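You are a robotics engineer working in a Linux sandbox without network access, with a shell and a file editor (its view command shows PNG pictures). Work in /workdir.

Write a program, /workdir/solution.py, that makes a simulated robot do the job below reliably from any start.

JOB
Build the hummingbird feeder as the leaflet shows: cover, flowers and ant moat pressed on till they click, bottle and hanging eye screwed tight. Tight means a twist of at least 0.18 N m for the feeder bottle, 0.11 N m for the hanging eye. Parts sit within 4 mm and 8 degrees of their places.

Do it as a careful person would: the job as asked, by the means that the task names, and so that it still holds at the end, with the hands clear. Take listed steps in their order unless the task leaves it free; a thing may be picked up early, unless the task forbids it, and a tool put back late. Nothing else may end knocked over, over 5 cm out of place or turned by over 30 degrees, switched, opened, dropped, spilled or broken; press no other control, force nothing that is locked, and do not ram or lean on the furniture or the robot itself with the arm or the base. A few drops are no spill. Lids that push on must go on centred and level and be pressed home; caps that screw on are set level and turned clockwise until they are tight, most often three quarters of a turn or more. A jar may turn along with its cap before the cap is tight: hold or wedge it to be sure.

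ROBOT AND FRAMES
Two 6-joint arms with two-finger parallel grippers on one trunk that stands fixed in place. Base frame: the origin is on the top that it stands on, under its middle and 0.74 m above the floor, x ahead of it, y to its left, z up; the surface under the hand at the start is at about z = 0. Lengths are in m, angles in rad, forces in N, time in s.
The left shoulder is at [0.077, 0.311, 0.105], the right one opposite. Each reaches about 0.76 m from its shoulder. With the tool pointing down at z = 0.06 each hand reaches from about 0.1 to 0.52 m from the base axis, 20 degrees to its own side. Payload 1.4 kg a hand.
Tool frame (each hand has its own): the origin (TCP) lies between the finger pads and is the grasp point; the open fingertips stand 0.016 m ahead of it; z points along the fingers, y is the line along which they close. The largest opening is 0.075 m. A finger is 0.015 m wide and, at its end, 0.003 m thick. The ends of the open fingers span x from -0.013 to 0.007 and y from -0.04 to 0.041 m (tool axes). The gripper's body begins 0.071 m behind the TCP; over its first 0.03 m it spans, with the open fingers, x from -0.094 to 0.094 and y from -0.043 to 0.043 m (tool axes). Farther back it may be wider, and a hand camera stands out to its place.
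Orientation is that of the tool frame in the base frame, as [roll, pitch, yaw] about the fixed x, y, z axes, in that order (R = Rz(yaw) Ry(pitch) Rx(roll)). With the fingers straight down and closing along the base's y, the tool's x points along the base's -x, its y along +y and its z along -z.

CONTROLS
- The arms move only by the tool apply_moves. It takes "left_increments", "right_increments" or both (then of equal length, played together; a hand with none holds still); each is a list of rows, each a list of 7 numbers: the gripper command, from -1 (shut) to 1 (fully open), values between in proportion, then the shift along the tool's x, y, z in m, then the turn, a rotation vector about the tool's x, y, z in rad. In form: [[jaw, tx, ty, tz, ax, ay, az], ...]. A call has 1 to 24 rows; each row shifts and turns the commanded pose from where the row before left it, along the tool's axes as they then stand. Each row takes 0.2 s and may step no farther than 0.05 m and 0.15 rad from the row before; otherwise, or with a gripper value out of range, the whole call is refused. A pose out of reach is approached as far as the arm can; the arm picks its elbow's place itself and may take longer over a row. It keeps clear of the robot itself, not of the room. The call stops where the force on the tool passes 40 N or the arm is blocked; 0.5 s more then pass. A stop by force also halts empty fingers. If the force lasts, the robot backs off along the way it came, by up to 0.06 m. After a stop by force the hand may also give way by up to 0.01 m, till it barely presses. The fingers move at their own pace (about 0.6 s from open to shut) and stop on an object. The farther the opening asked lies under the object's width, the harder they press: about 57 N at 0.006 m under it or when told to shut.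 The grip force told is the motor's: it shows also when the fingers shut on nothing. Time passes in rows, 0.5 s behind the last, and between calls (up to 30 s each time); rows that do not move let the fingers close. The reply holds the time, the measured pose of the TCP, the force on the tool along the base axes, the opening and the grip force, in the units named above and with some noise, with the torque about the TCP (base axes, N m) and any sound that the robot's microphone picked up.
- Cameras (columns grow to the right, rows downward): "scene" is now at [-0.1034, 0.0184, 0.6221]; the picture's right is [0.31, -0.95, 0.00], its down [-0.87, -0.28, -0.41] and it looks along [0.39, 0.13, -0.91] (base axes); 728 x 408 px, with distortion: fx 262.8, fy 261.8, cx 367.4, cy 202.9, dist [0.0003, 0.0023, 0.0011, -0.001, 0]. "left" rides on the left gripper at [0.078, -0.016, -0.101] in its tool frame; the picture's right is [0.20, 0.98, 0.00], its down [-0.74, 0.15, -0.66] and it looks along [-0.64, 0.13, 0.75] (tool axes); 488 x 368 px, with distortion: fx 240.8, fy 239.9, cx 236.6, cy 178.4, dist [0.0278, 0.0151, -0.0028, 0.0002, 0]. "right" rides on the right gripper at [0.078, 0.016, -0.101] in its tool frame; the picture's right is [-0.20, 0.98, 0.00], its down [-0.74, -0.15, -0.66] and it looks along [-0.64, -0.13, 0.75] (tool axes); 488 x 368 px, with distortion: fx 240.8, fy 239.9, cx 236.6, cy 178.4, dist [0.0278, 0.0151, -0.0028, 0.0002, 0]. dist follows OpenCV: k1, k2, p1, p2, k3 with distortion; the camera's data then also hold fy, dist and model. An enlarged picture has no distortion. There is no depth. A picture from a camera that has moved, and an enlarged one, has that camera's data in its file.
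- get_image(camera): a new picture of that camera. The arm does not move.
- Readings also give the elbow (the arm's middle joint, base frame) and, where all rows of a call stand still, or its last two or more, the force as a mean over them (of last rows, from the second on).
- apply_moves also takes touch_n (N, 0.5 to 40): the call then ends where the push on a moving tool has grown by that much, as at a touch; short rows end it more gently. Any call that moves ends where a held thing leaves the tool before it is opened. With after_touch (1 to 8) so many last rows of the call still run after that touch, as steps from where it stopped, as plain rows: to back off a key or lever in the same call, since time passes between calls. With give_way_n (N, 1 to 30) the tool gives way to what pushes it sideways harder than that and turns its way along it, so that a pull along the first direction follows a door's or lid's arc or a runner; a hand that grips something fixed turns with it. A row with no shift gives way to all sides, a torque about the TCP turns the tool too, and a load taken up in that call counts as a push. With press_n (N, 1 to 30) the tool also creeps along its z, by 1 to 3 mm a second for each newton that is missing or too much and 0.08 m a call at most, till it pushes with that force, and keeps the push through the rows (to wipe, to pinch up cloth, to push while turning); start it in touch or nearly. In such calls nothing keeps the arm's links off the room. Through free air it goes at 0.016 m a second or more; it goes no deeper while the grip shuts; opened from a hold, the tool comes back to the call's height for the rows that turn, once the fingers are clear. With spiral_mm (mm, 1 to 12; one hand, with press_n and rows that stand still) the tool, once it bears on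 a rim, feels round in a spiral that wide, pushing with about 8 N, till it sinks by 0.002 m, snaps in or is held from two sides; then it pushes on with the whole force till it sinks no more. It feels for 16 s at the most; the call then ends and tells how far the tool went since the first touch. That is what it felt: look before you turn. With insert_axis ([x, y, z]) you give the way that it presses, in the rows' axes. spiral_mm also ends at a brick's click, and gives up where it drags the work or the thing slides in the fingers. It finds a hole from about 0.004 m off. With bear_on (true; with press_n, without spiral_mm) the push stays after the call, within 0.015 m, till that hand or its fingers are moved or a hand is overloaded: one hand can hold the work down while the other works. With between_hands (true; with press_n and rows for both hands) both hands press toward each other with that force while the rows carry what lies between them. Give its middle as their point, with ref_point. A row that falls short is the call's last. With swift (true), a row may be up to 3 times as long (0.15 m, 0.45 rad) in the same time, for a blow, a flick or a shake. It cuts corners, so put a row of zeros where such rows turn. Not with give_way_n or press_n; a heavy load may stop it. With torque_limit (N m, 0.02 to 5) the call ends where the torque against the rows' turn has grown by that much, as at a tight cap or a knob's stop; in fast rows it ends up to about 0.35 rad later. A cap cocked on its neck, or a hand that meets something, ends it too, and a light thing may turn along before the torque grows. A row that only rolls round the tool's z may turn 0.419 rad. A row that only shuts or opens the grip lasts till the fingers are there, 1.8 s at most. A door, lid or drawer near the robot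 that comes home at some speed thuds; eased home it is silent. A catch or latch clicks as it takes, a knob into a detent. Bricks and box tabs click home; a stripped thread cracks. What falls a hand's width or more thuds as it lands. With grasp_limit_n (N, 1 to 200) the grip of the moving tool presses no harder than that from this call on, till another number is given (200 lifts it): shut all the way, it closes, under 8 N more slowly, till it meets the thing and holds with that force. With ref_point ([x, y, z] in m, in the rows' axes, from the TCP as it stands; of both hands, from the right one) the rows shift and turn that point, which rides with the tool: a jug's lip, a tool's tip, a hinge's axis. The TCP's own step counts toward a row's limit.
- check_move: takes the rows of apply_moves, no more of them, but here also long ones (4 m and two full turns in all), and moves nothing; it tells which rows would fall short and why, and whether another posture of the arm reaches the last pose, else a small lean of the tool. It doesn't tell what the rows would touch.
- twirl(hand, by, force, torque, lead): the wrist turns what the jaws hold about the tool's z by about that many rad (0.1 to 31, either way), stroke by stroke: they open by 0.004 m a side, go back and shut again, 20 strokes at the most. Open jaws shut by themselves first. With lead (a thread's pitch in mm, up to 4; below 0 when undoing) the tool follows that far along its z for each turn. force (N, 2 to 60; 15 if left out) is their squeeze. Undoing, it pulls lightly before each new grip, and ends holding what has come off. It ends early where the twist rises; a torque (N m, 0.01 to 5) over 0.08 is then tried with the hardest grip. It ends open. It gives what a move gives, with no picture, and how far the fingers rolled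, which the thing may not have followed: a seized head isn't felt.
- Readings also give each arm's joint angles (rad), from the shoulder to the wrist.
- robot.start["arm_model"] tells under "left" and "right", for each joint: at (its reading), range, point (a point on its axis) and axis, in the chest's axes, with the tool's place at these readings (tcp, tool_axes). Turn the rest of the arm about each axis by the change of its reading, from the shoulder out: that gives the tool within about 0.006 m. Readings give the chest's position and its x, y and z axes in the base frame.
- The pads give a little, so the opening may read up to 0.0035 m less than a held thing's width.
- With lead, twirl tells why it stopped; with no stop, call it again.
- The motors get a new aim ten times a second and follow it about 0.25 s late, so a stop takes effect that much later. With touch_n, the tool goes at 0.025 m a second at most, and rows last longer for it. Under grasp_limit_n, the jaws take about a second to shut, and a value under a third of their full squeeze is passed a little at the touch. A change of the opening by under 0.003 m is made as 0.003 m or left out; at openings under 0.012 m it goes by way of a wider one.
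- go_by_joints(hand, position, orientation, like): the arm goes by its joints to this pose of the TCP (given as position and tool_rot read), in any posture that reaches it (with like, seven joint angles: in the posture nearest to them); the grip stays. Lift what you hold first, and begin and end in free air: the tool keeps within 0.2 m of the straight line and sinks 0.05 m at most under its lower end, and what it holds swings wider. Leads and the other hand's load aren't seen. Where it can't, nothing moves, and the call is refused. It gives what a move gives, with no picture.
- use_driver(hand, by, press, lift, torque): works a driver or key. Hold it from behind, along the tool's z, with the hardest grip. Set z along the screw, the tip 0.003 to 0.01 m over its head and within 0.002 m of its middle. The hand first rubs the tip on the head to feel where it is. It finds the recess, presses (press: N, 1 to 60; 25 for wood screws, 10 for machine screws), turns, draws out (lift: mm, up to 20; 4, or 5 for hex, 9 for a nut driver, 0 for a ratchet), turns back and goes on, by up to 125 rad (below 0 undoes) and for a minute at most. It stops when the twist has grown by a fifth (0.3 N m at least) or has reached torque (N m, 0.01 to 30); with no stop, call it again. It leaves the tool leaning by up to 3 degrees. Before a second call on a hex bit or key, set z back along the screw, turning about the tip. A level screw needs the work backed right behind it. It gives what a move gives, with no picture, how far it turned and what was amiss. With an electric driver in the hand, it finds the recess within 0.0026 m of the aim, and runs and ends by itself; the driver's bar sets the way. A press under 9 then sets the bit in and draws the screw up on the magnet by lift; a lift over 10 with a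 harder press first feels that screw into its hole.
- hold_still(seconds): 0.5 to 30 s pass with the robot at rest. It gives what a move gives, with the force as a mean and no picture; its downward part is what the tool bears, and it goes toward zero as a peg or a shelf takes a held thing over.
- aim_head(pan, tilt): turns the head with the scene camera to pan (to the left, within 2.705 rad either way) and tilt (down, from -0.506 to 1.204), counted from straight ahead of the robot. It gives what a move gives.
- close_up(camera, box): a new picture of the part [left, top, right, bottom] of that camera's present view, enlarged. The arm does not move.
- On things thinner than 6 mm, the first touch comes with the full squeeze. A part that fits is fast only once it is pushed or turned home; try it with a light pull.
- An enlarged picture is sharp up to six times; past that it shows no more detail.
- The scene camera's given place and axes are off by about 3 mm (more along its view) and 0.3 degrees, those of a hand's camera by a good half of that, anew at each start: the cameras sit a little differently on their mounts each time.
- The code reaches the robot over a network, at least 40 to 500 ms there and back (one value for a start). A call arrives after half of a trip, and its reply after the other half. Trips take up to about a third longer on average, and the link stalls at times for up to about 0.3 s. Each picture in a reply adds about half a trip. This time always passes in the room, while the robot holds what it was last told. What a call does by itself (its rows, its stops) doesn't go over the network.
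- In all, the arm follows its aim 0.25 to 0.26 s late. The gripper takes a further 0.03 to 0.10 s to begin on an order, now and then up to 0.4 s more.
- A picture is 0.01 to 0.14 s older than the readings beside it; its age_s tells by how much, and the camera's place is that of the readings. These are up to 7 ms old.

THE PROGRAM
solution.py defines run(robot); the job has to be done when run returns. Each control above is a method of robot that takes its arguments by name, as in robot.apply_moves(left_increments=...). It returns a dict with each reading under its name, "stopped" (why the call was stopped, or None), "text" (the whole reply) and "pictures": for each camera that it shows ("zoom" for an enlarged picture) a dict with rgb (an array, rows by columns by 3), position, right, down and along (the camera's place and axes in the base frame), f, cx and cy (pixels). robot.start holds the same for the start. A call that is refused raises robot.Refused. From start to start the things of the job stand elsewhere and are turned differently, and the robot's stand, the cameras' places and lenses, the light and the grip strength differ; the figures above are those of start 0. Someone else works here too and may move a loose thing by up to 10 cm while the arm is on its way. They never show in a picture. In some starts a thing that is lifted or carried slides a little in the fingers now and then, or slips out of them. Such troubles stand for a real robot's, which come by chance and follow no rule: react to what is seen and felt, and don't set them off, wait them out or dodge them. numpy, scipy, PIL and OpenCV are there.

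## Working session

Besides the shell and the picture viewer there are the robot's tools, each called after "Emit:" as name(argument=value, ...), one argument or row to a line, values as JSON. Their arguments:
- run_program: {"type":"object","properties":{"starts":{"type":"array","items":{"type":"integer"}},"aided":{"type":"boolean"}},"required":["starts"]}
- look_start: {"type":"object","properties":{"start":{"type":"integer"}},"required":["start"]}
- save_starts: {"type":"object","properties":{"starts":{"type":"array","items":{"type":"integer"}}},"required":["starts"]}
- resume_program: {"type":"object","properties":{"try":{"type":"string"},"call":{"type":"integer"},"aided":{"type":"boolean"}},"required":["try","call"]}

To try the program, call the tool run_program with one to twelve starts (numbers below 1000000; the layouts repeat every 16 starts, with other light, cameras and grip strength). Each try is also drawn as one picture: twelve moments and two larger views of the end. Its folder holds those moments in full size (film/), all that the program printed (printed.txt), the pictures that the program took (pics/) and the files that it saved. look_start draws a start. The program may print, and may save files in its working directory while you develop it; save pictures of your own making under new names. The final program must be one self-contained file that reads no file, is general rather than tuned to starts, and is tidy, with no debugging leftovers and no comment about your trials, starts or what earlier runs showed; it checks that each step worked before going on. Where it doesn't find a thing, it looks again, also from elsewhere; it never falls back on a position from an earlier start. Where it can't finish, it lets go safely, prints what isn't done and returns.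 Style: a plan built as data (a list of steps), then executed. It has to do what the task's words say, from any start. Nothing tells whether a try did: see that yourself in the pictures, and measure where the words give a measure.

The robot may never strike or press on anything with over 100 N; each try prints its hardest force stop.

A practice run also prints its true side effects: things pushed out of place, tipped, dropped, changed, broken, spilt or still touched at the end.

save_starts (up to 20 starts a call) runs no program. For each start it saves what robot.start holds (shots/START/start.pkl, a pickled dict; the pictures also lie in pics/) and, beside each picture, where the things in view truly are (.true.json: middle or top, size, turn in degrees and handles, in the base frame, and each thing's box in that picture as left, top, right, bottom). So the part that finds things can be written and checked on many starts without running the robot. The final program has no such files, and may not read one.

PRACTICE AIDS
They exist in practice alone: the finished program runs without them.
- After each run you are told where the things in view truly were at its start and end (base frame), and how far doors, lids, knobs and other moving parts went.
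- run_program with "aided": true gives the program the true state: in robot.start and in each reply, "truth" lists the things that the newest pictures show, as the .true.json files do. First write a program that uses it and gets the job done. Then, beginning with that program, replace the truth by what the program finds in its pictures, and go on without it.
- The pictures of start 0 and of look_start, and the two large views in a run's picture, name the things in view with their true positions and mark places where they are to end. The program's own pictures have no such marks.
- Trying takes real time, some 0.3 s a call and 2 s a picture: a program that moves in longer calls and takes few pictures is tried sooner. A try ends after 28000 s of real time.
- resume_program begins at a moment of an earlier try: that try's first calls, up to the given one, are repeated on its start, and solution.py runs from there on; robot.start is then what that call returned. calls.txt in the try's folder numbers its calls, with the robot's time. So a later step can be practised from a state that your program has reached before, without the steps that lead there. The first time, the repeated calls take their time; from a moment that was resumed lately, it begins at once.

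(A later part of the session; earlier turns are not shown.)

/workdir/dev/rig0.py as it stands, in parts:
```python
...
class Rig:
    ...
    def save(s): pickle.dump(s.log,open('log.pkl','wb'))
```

View /workdir/tmp/picks048_0.png

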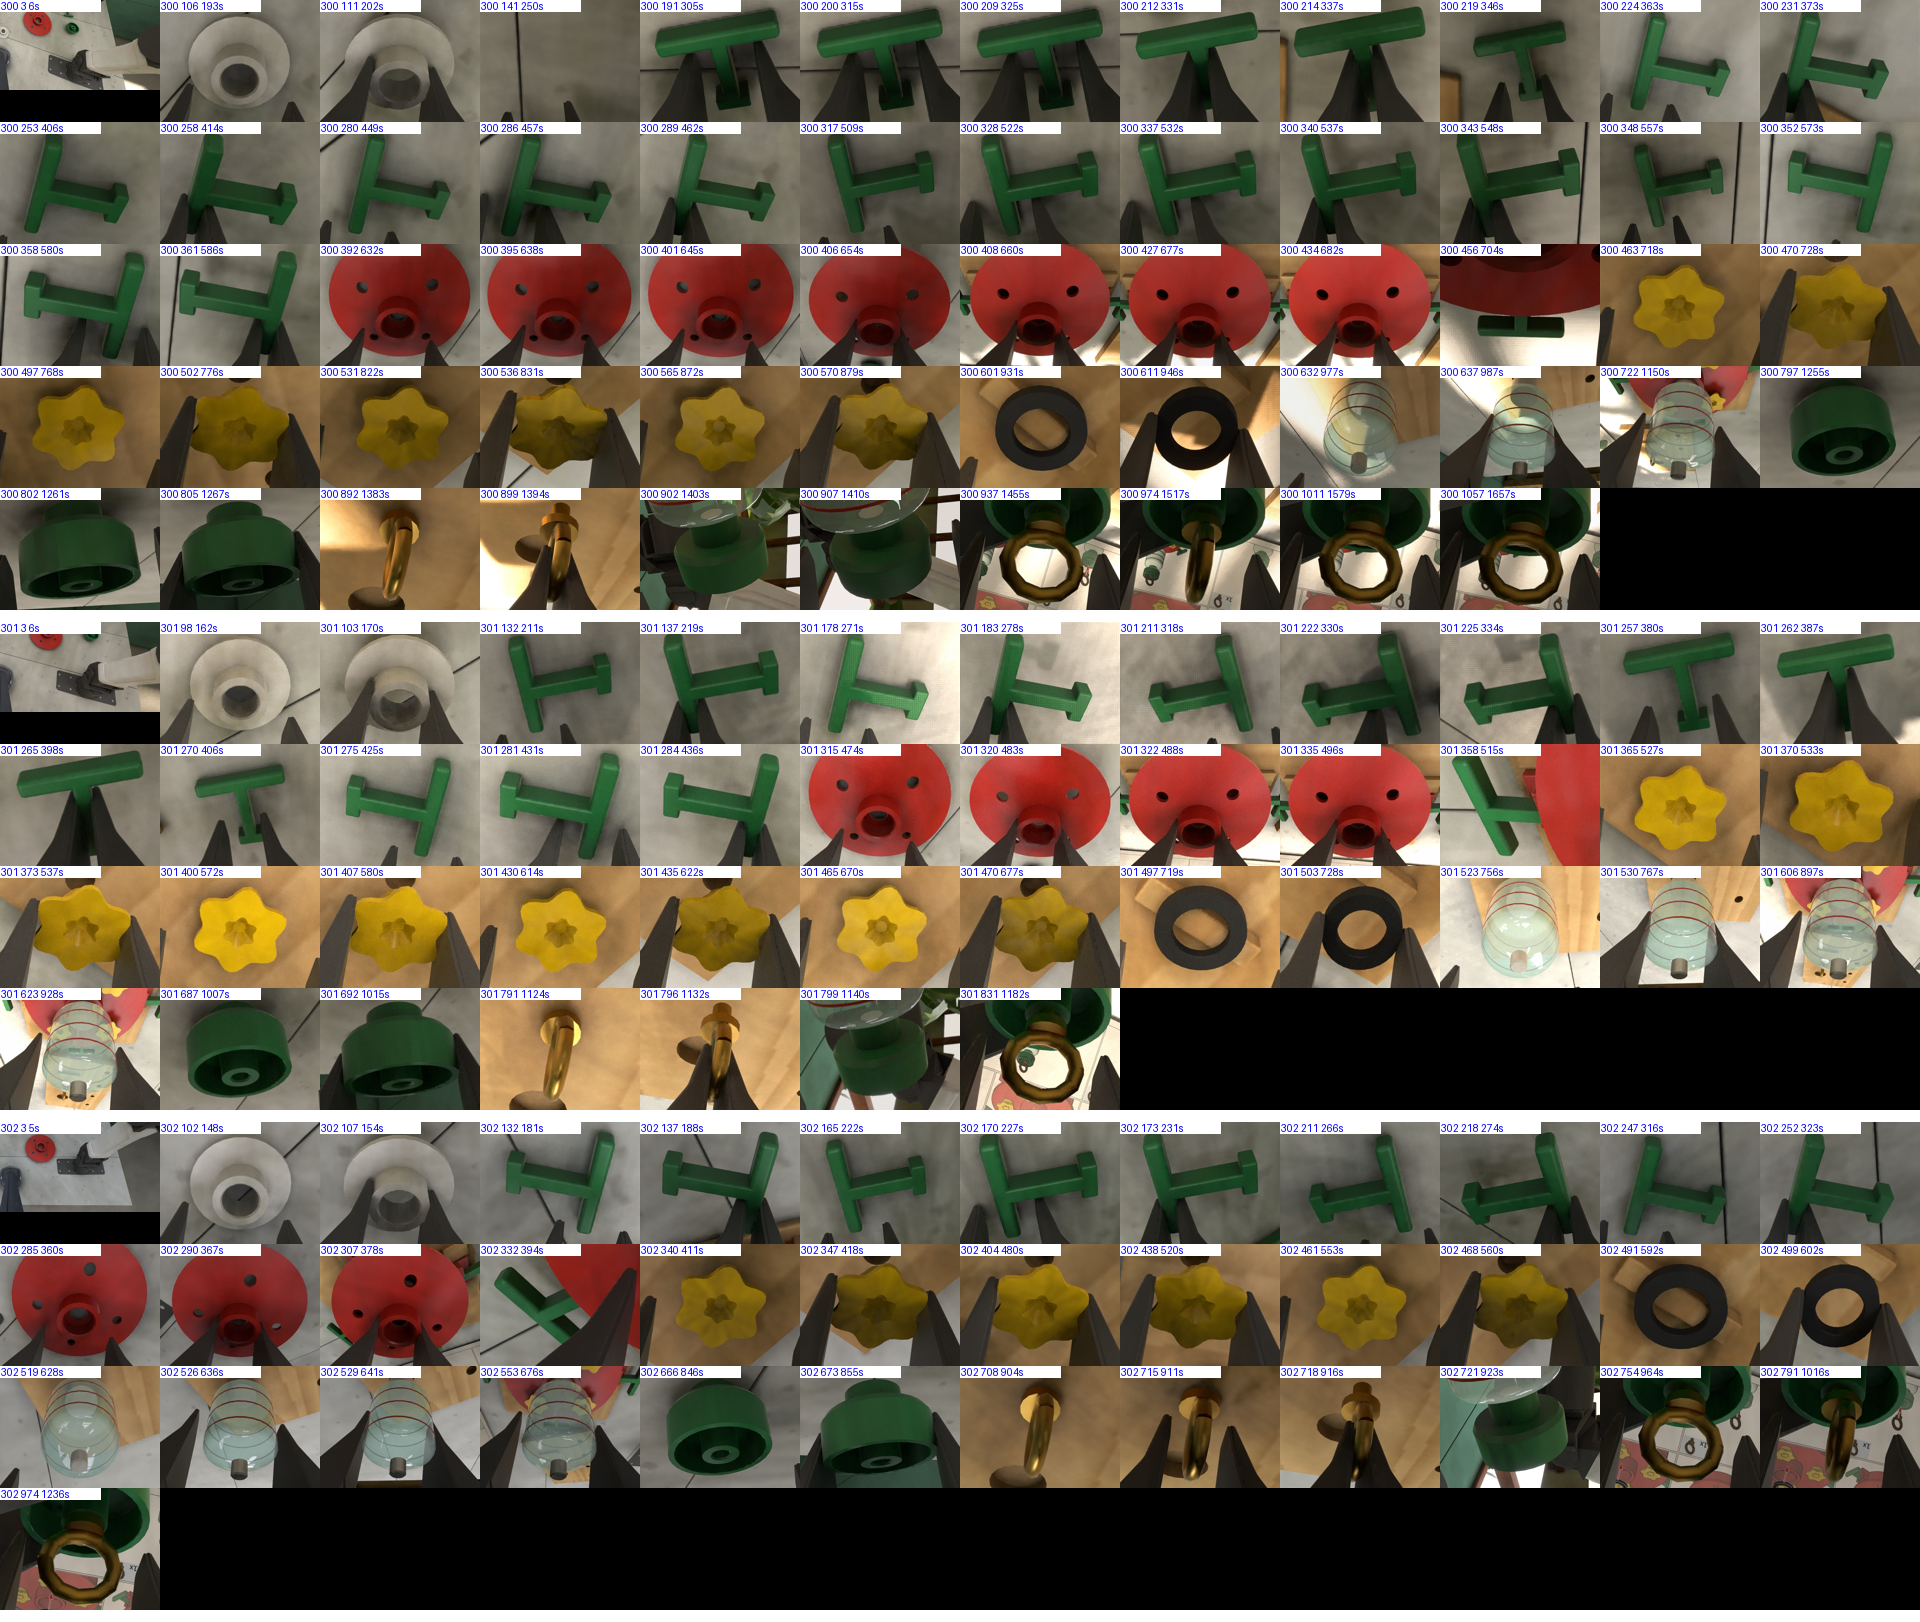

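View /workdir/tmp/picks048_1.png

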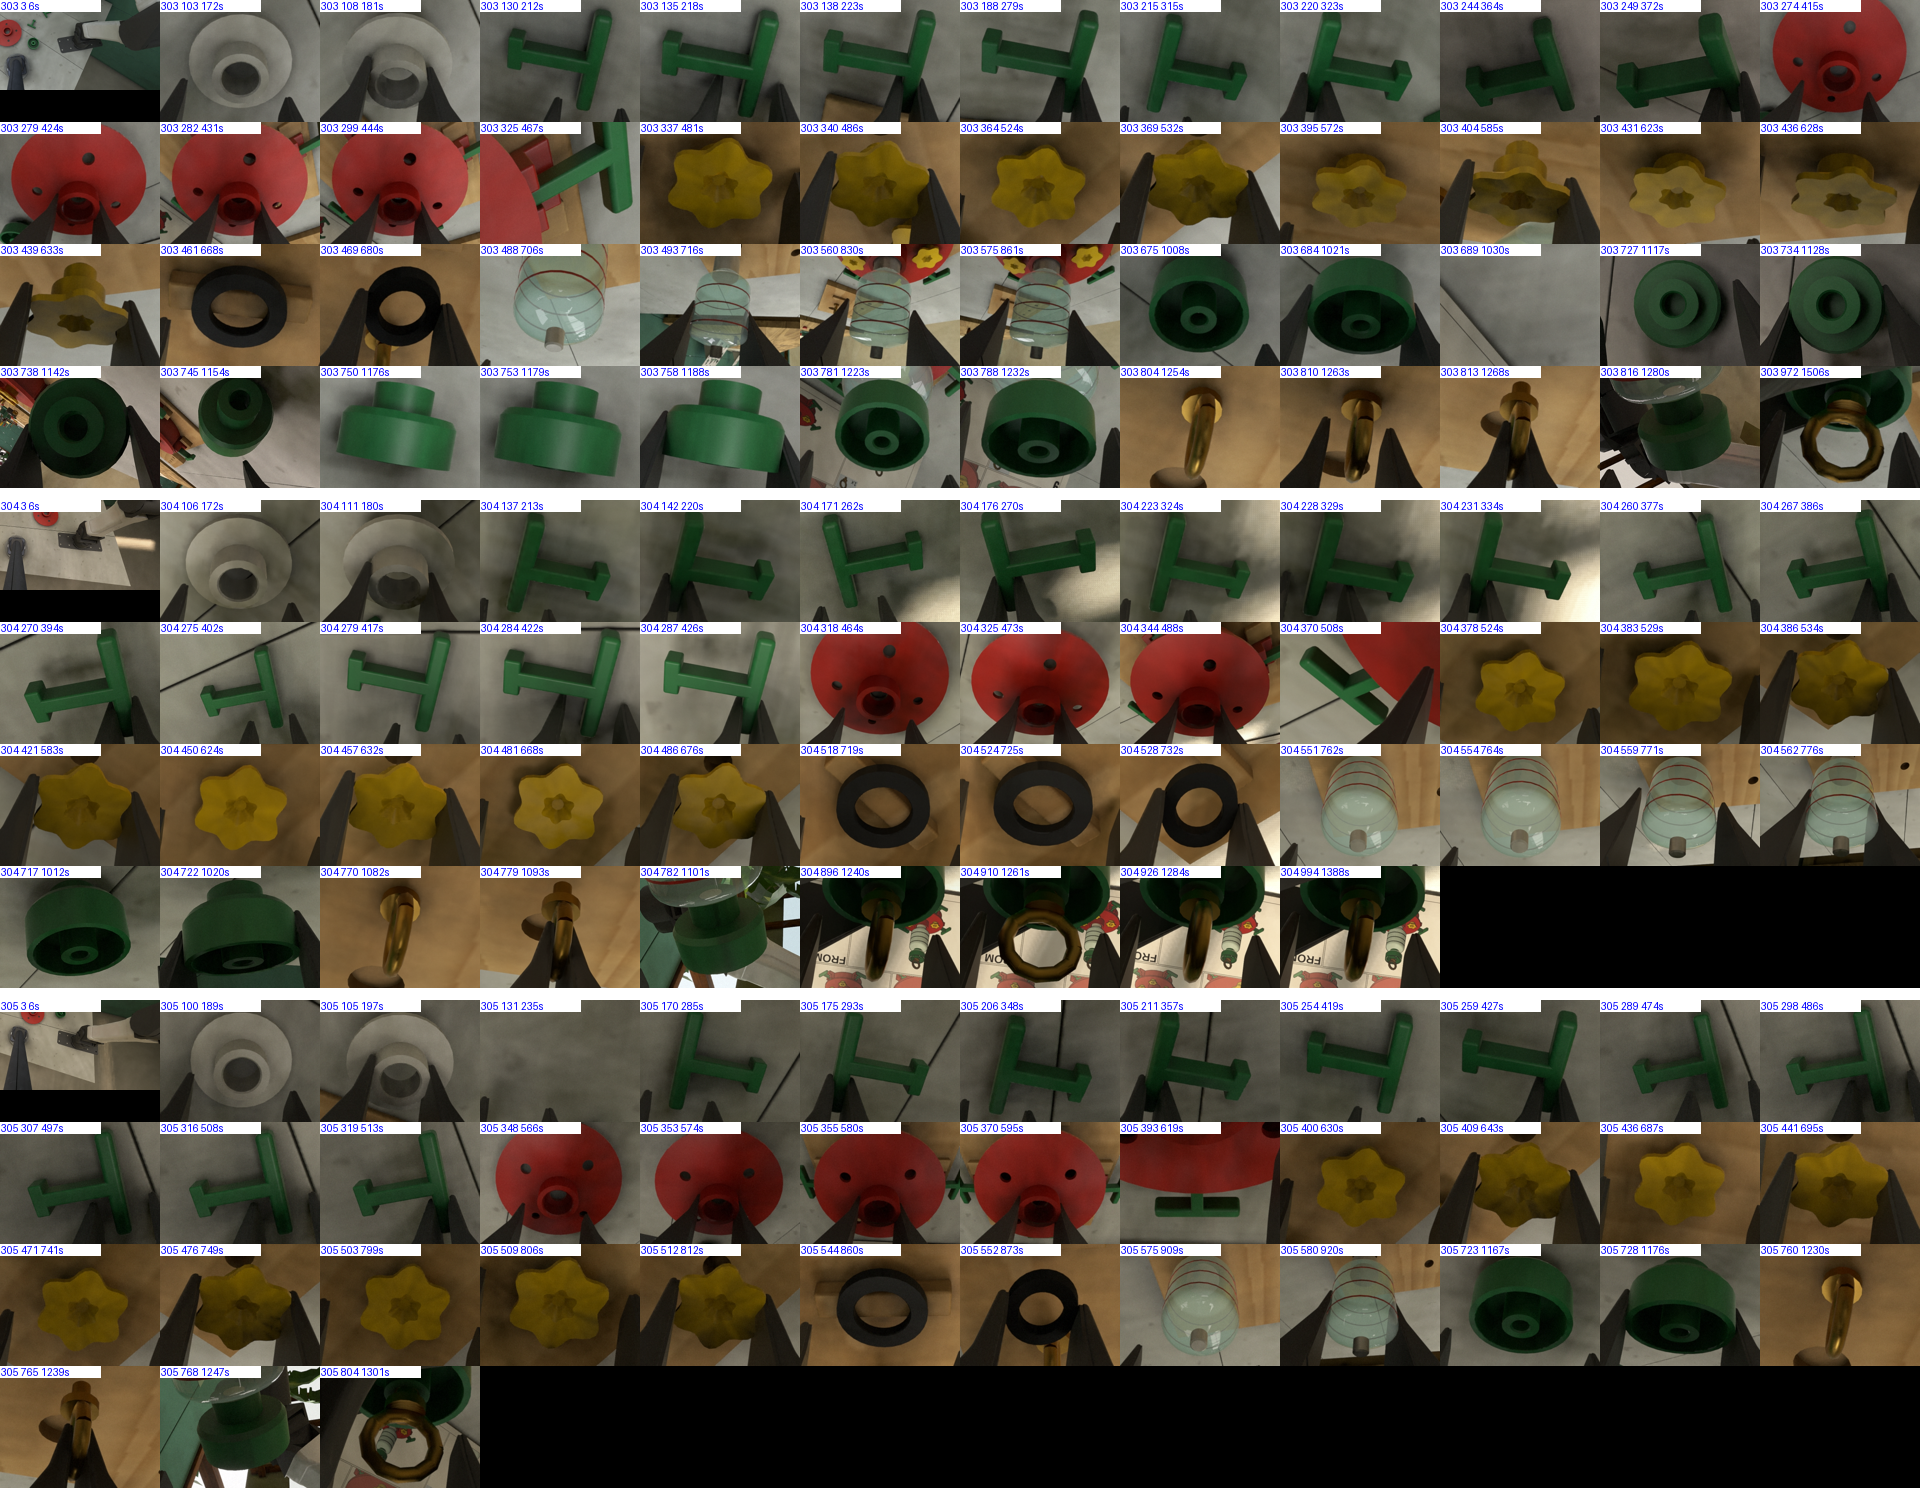

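View /workdir/tmp/picks048_2.png

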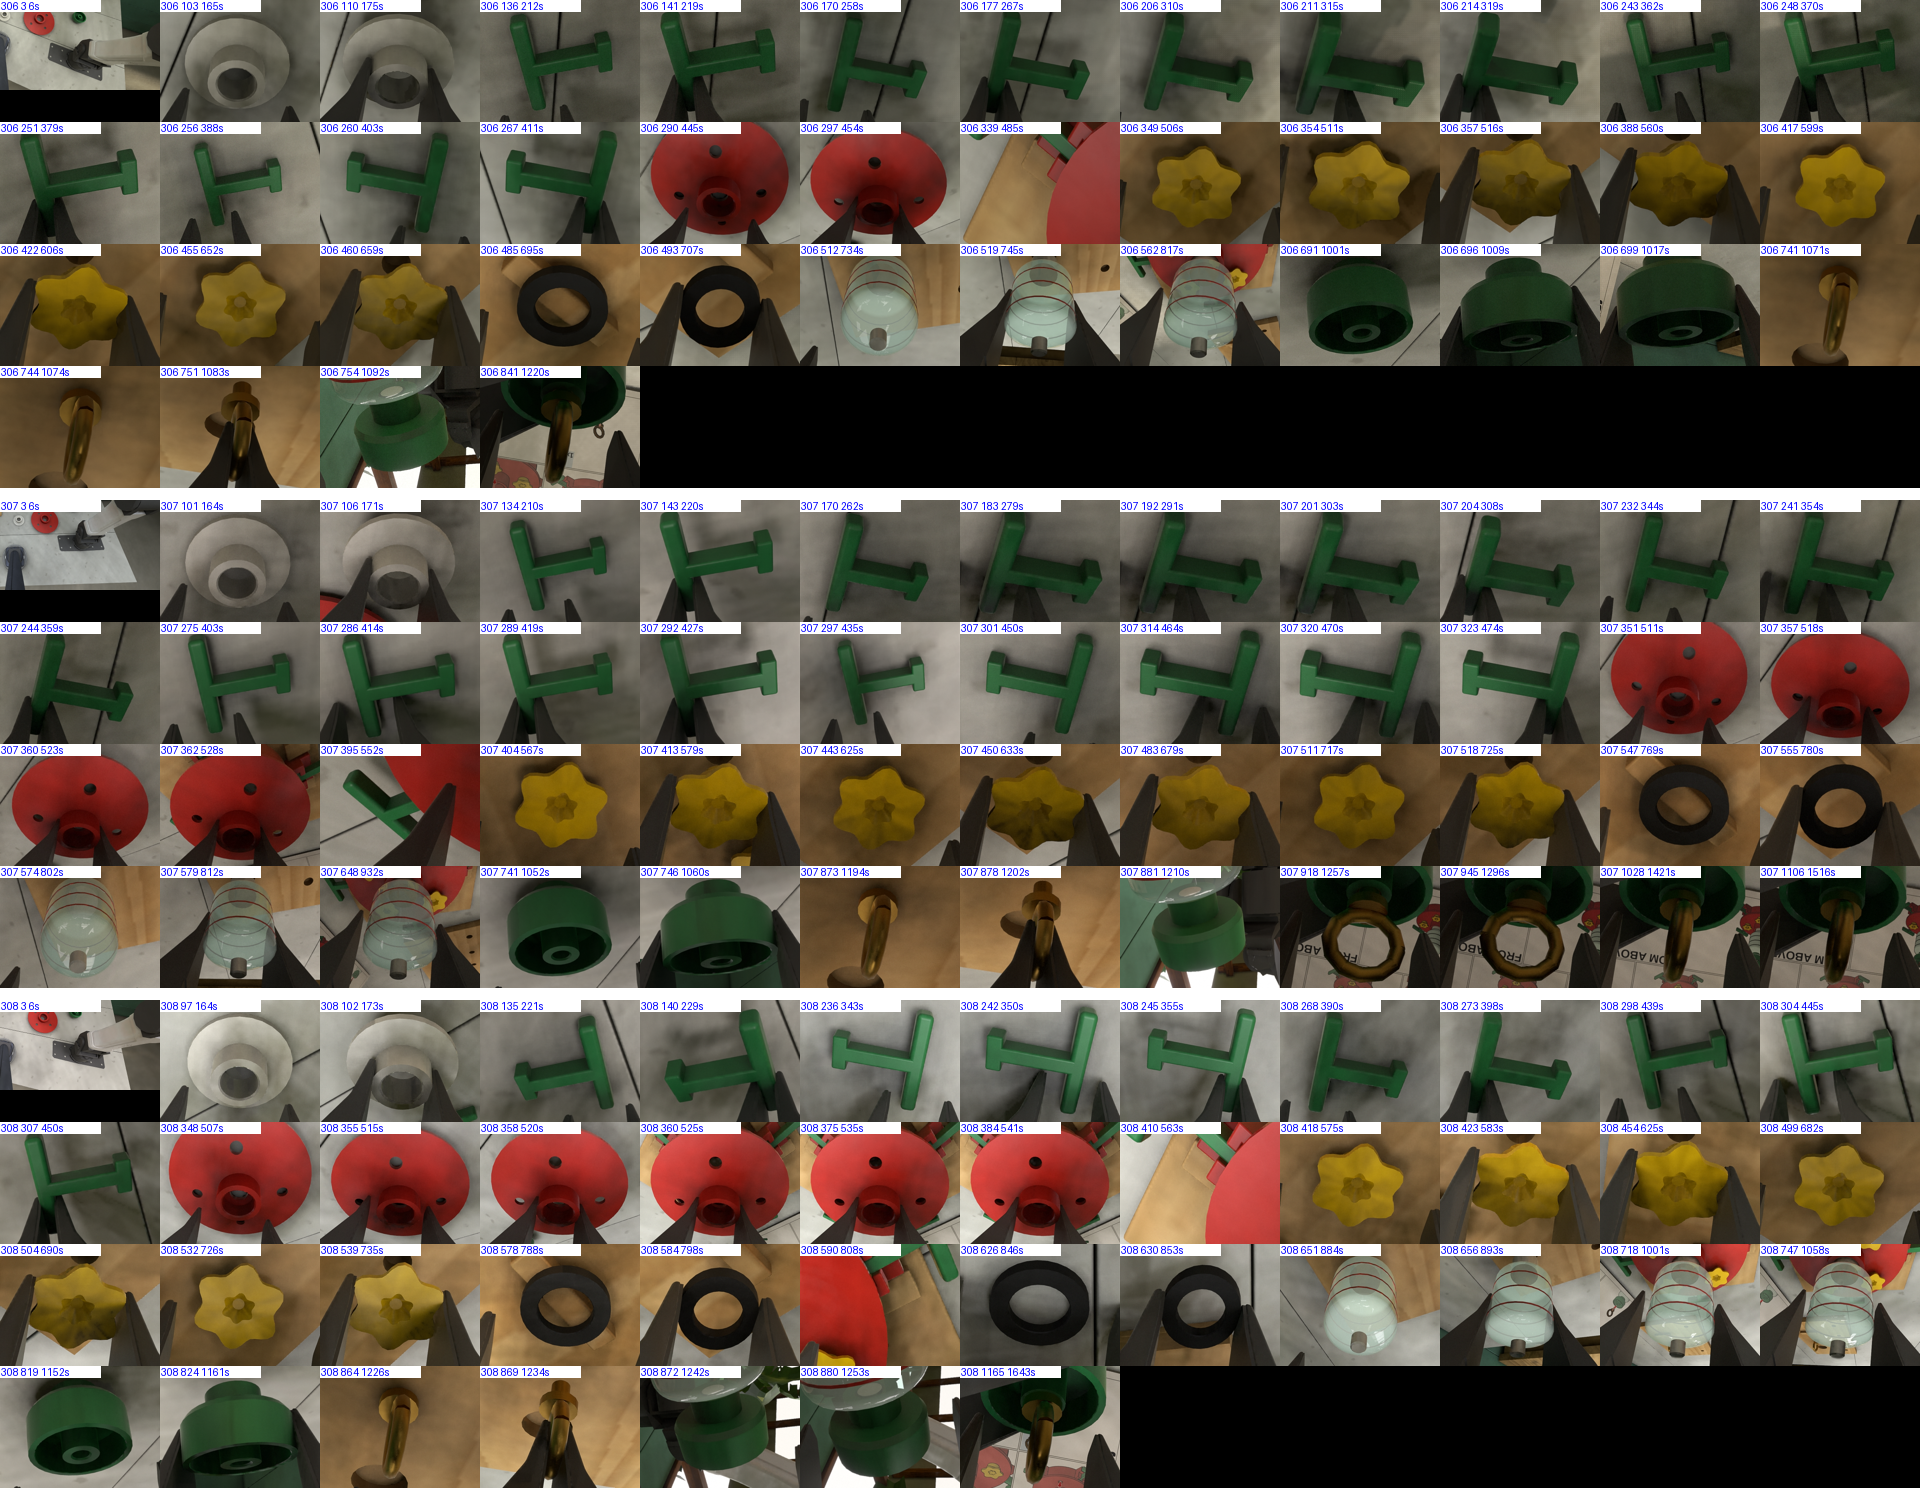

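View /workdir/tmp/picks048_3.png

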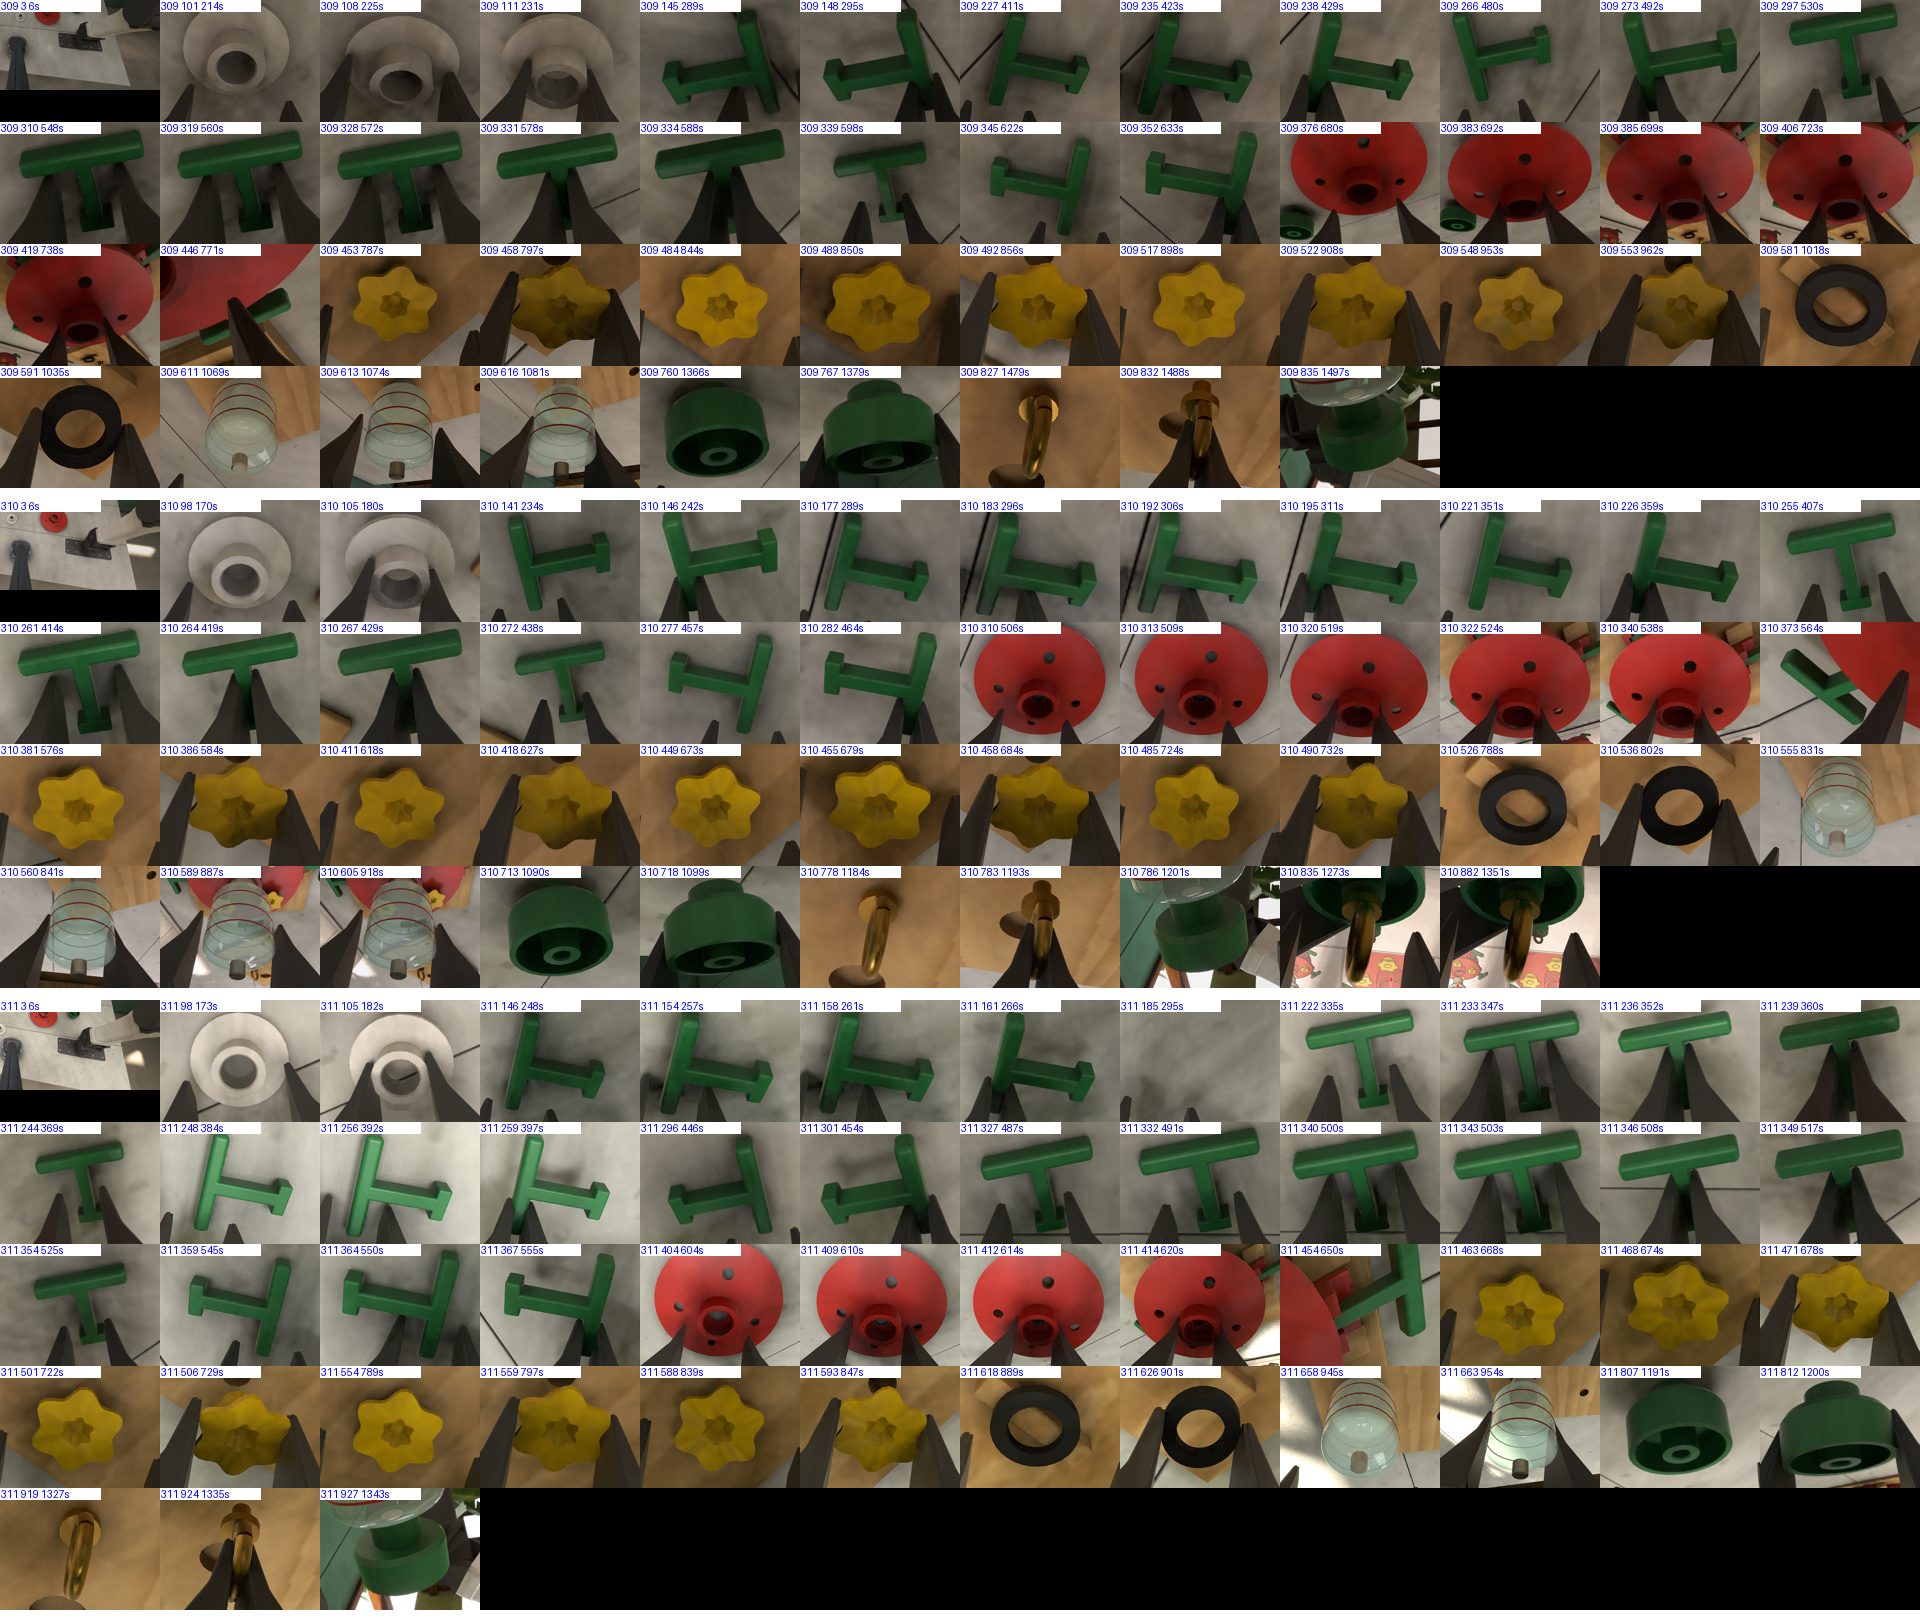

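```bash
cd /workdir && python3 - <<'E'
from PIL import Image, ImageDraw
import glob
rows=[]
for s,a,b in ((308,140,236),(309,148,227)):
    d=f'runs/048_start{s}'
    calls=[(int(l.split()[0]),l.split()[1]) for l in open(d+'/calls.txt') if 'close_up' in l]
    pics=sorted(glob.glob(d+'/pics/*_zoom.png'),key=lambda p:int(p.split('/')[-1].split('_')[0]))
    sel=[(k,p) for k,p in zip(calls,pics) if a<=k[0]<=b]
    n=12;w,h=160,122
    out=Image.new('RGB',(w*n,h*((len(sel)+n-1)//n)))
    for i,(k,p) in enumerate(sel):
        im=Image.open(p).convert('RGB'); im.thumbnail((w,h))
        dr=ImageDraw.Draw(im); dr.rectangle((0,0,100,11),fill='white'); dr.text((1,0),f'{s} {k[0]} {k[1]}s',fill=(0,0,255))
        out.paste(im,((i%n)*w,(i//n)*h))
    rows.append(out)
o=Image.new('RGB',(1920,sum(r.height+12 for r in rows)),'white');y=0
for r in rows:o.paste(r,(0,y));y+=r.height+12
o.save('tmp/longperch048.png')
E
python3 -m py_compile solution.py && echo compiles; grep -nE "open\(|np\.load|pickle|truth|imwrite|\.save\(|DEV|TODO" solution.py; grep -n "print(" solution.py; cmp solution.py runs/048_start311/solution.py && echo "identical to the tried file"
```

```text
compiles
2418:        print(f"Stopped: {failure}. Not done: {', '.join(step.part for step in remaining)}.")
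2420:        print("The feeder is built.")
identical to the tried file
```

View /workdir/tmp/longperch048.png

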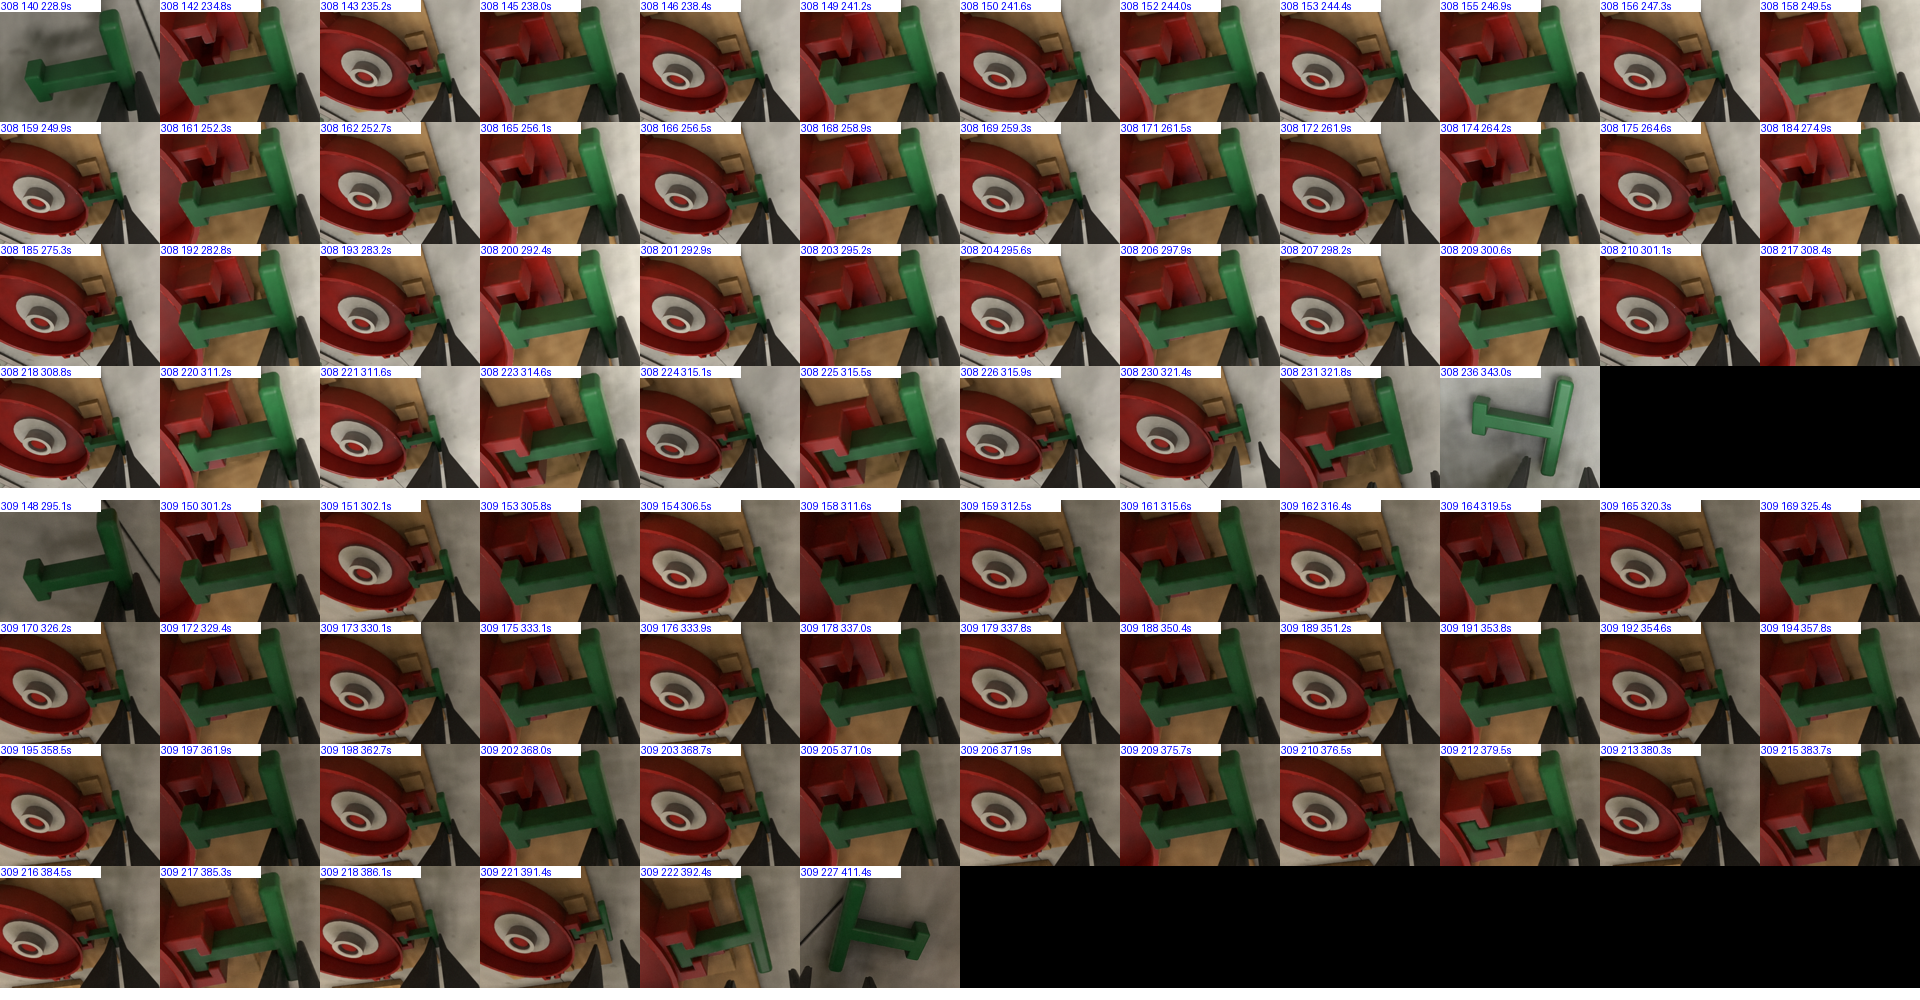

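View /workdir/runs/048_start303/film.png

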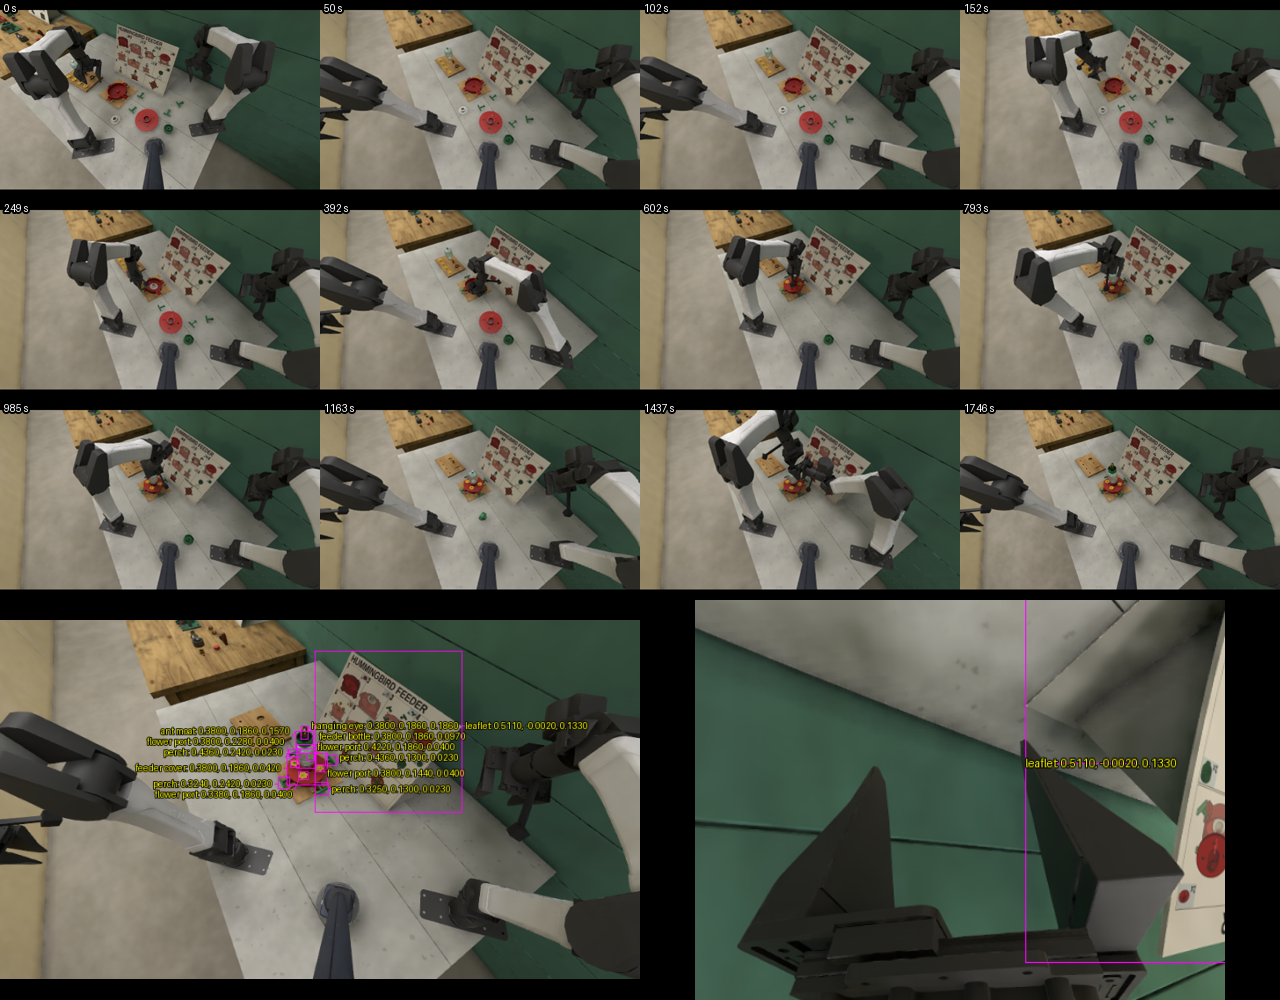

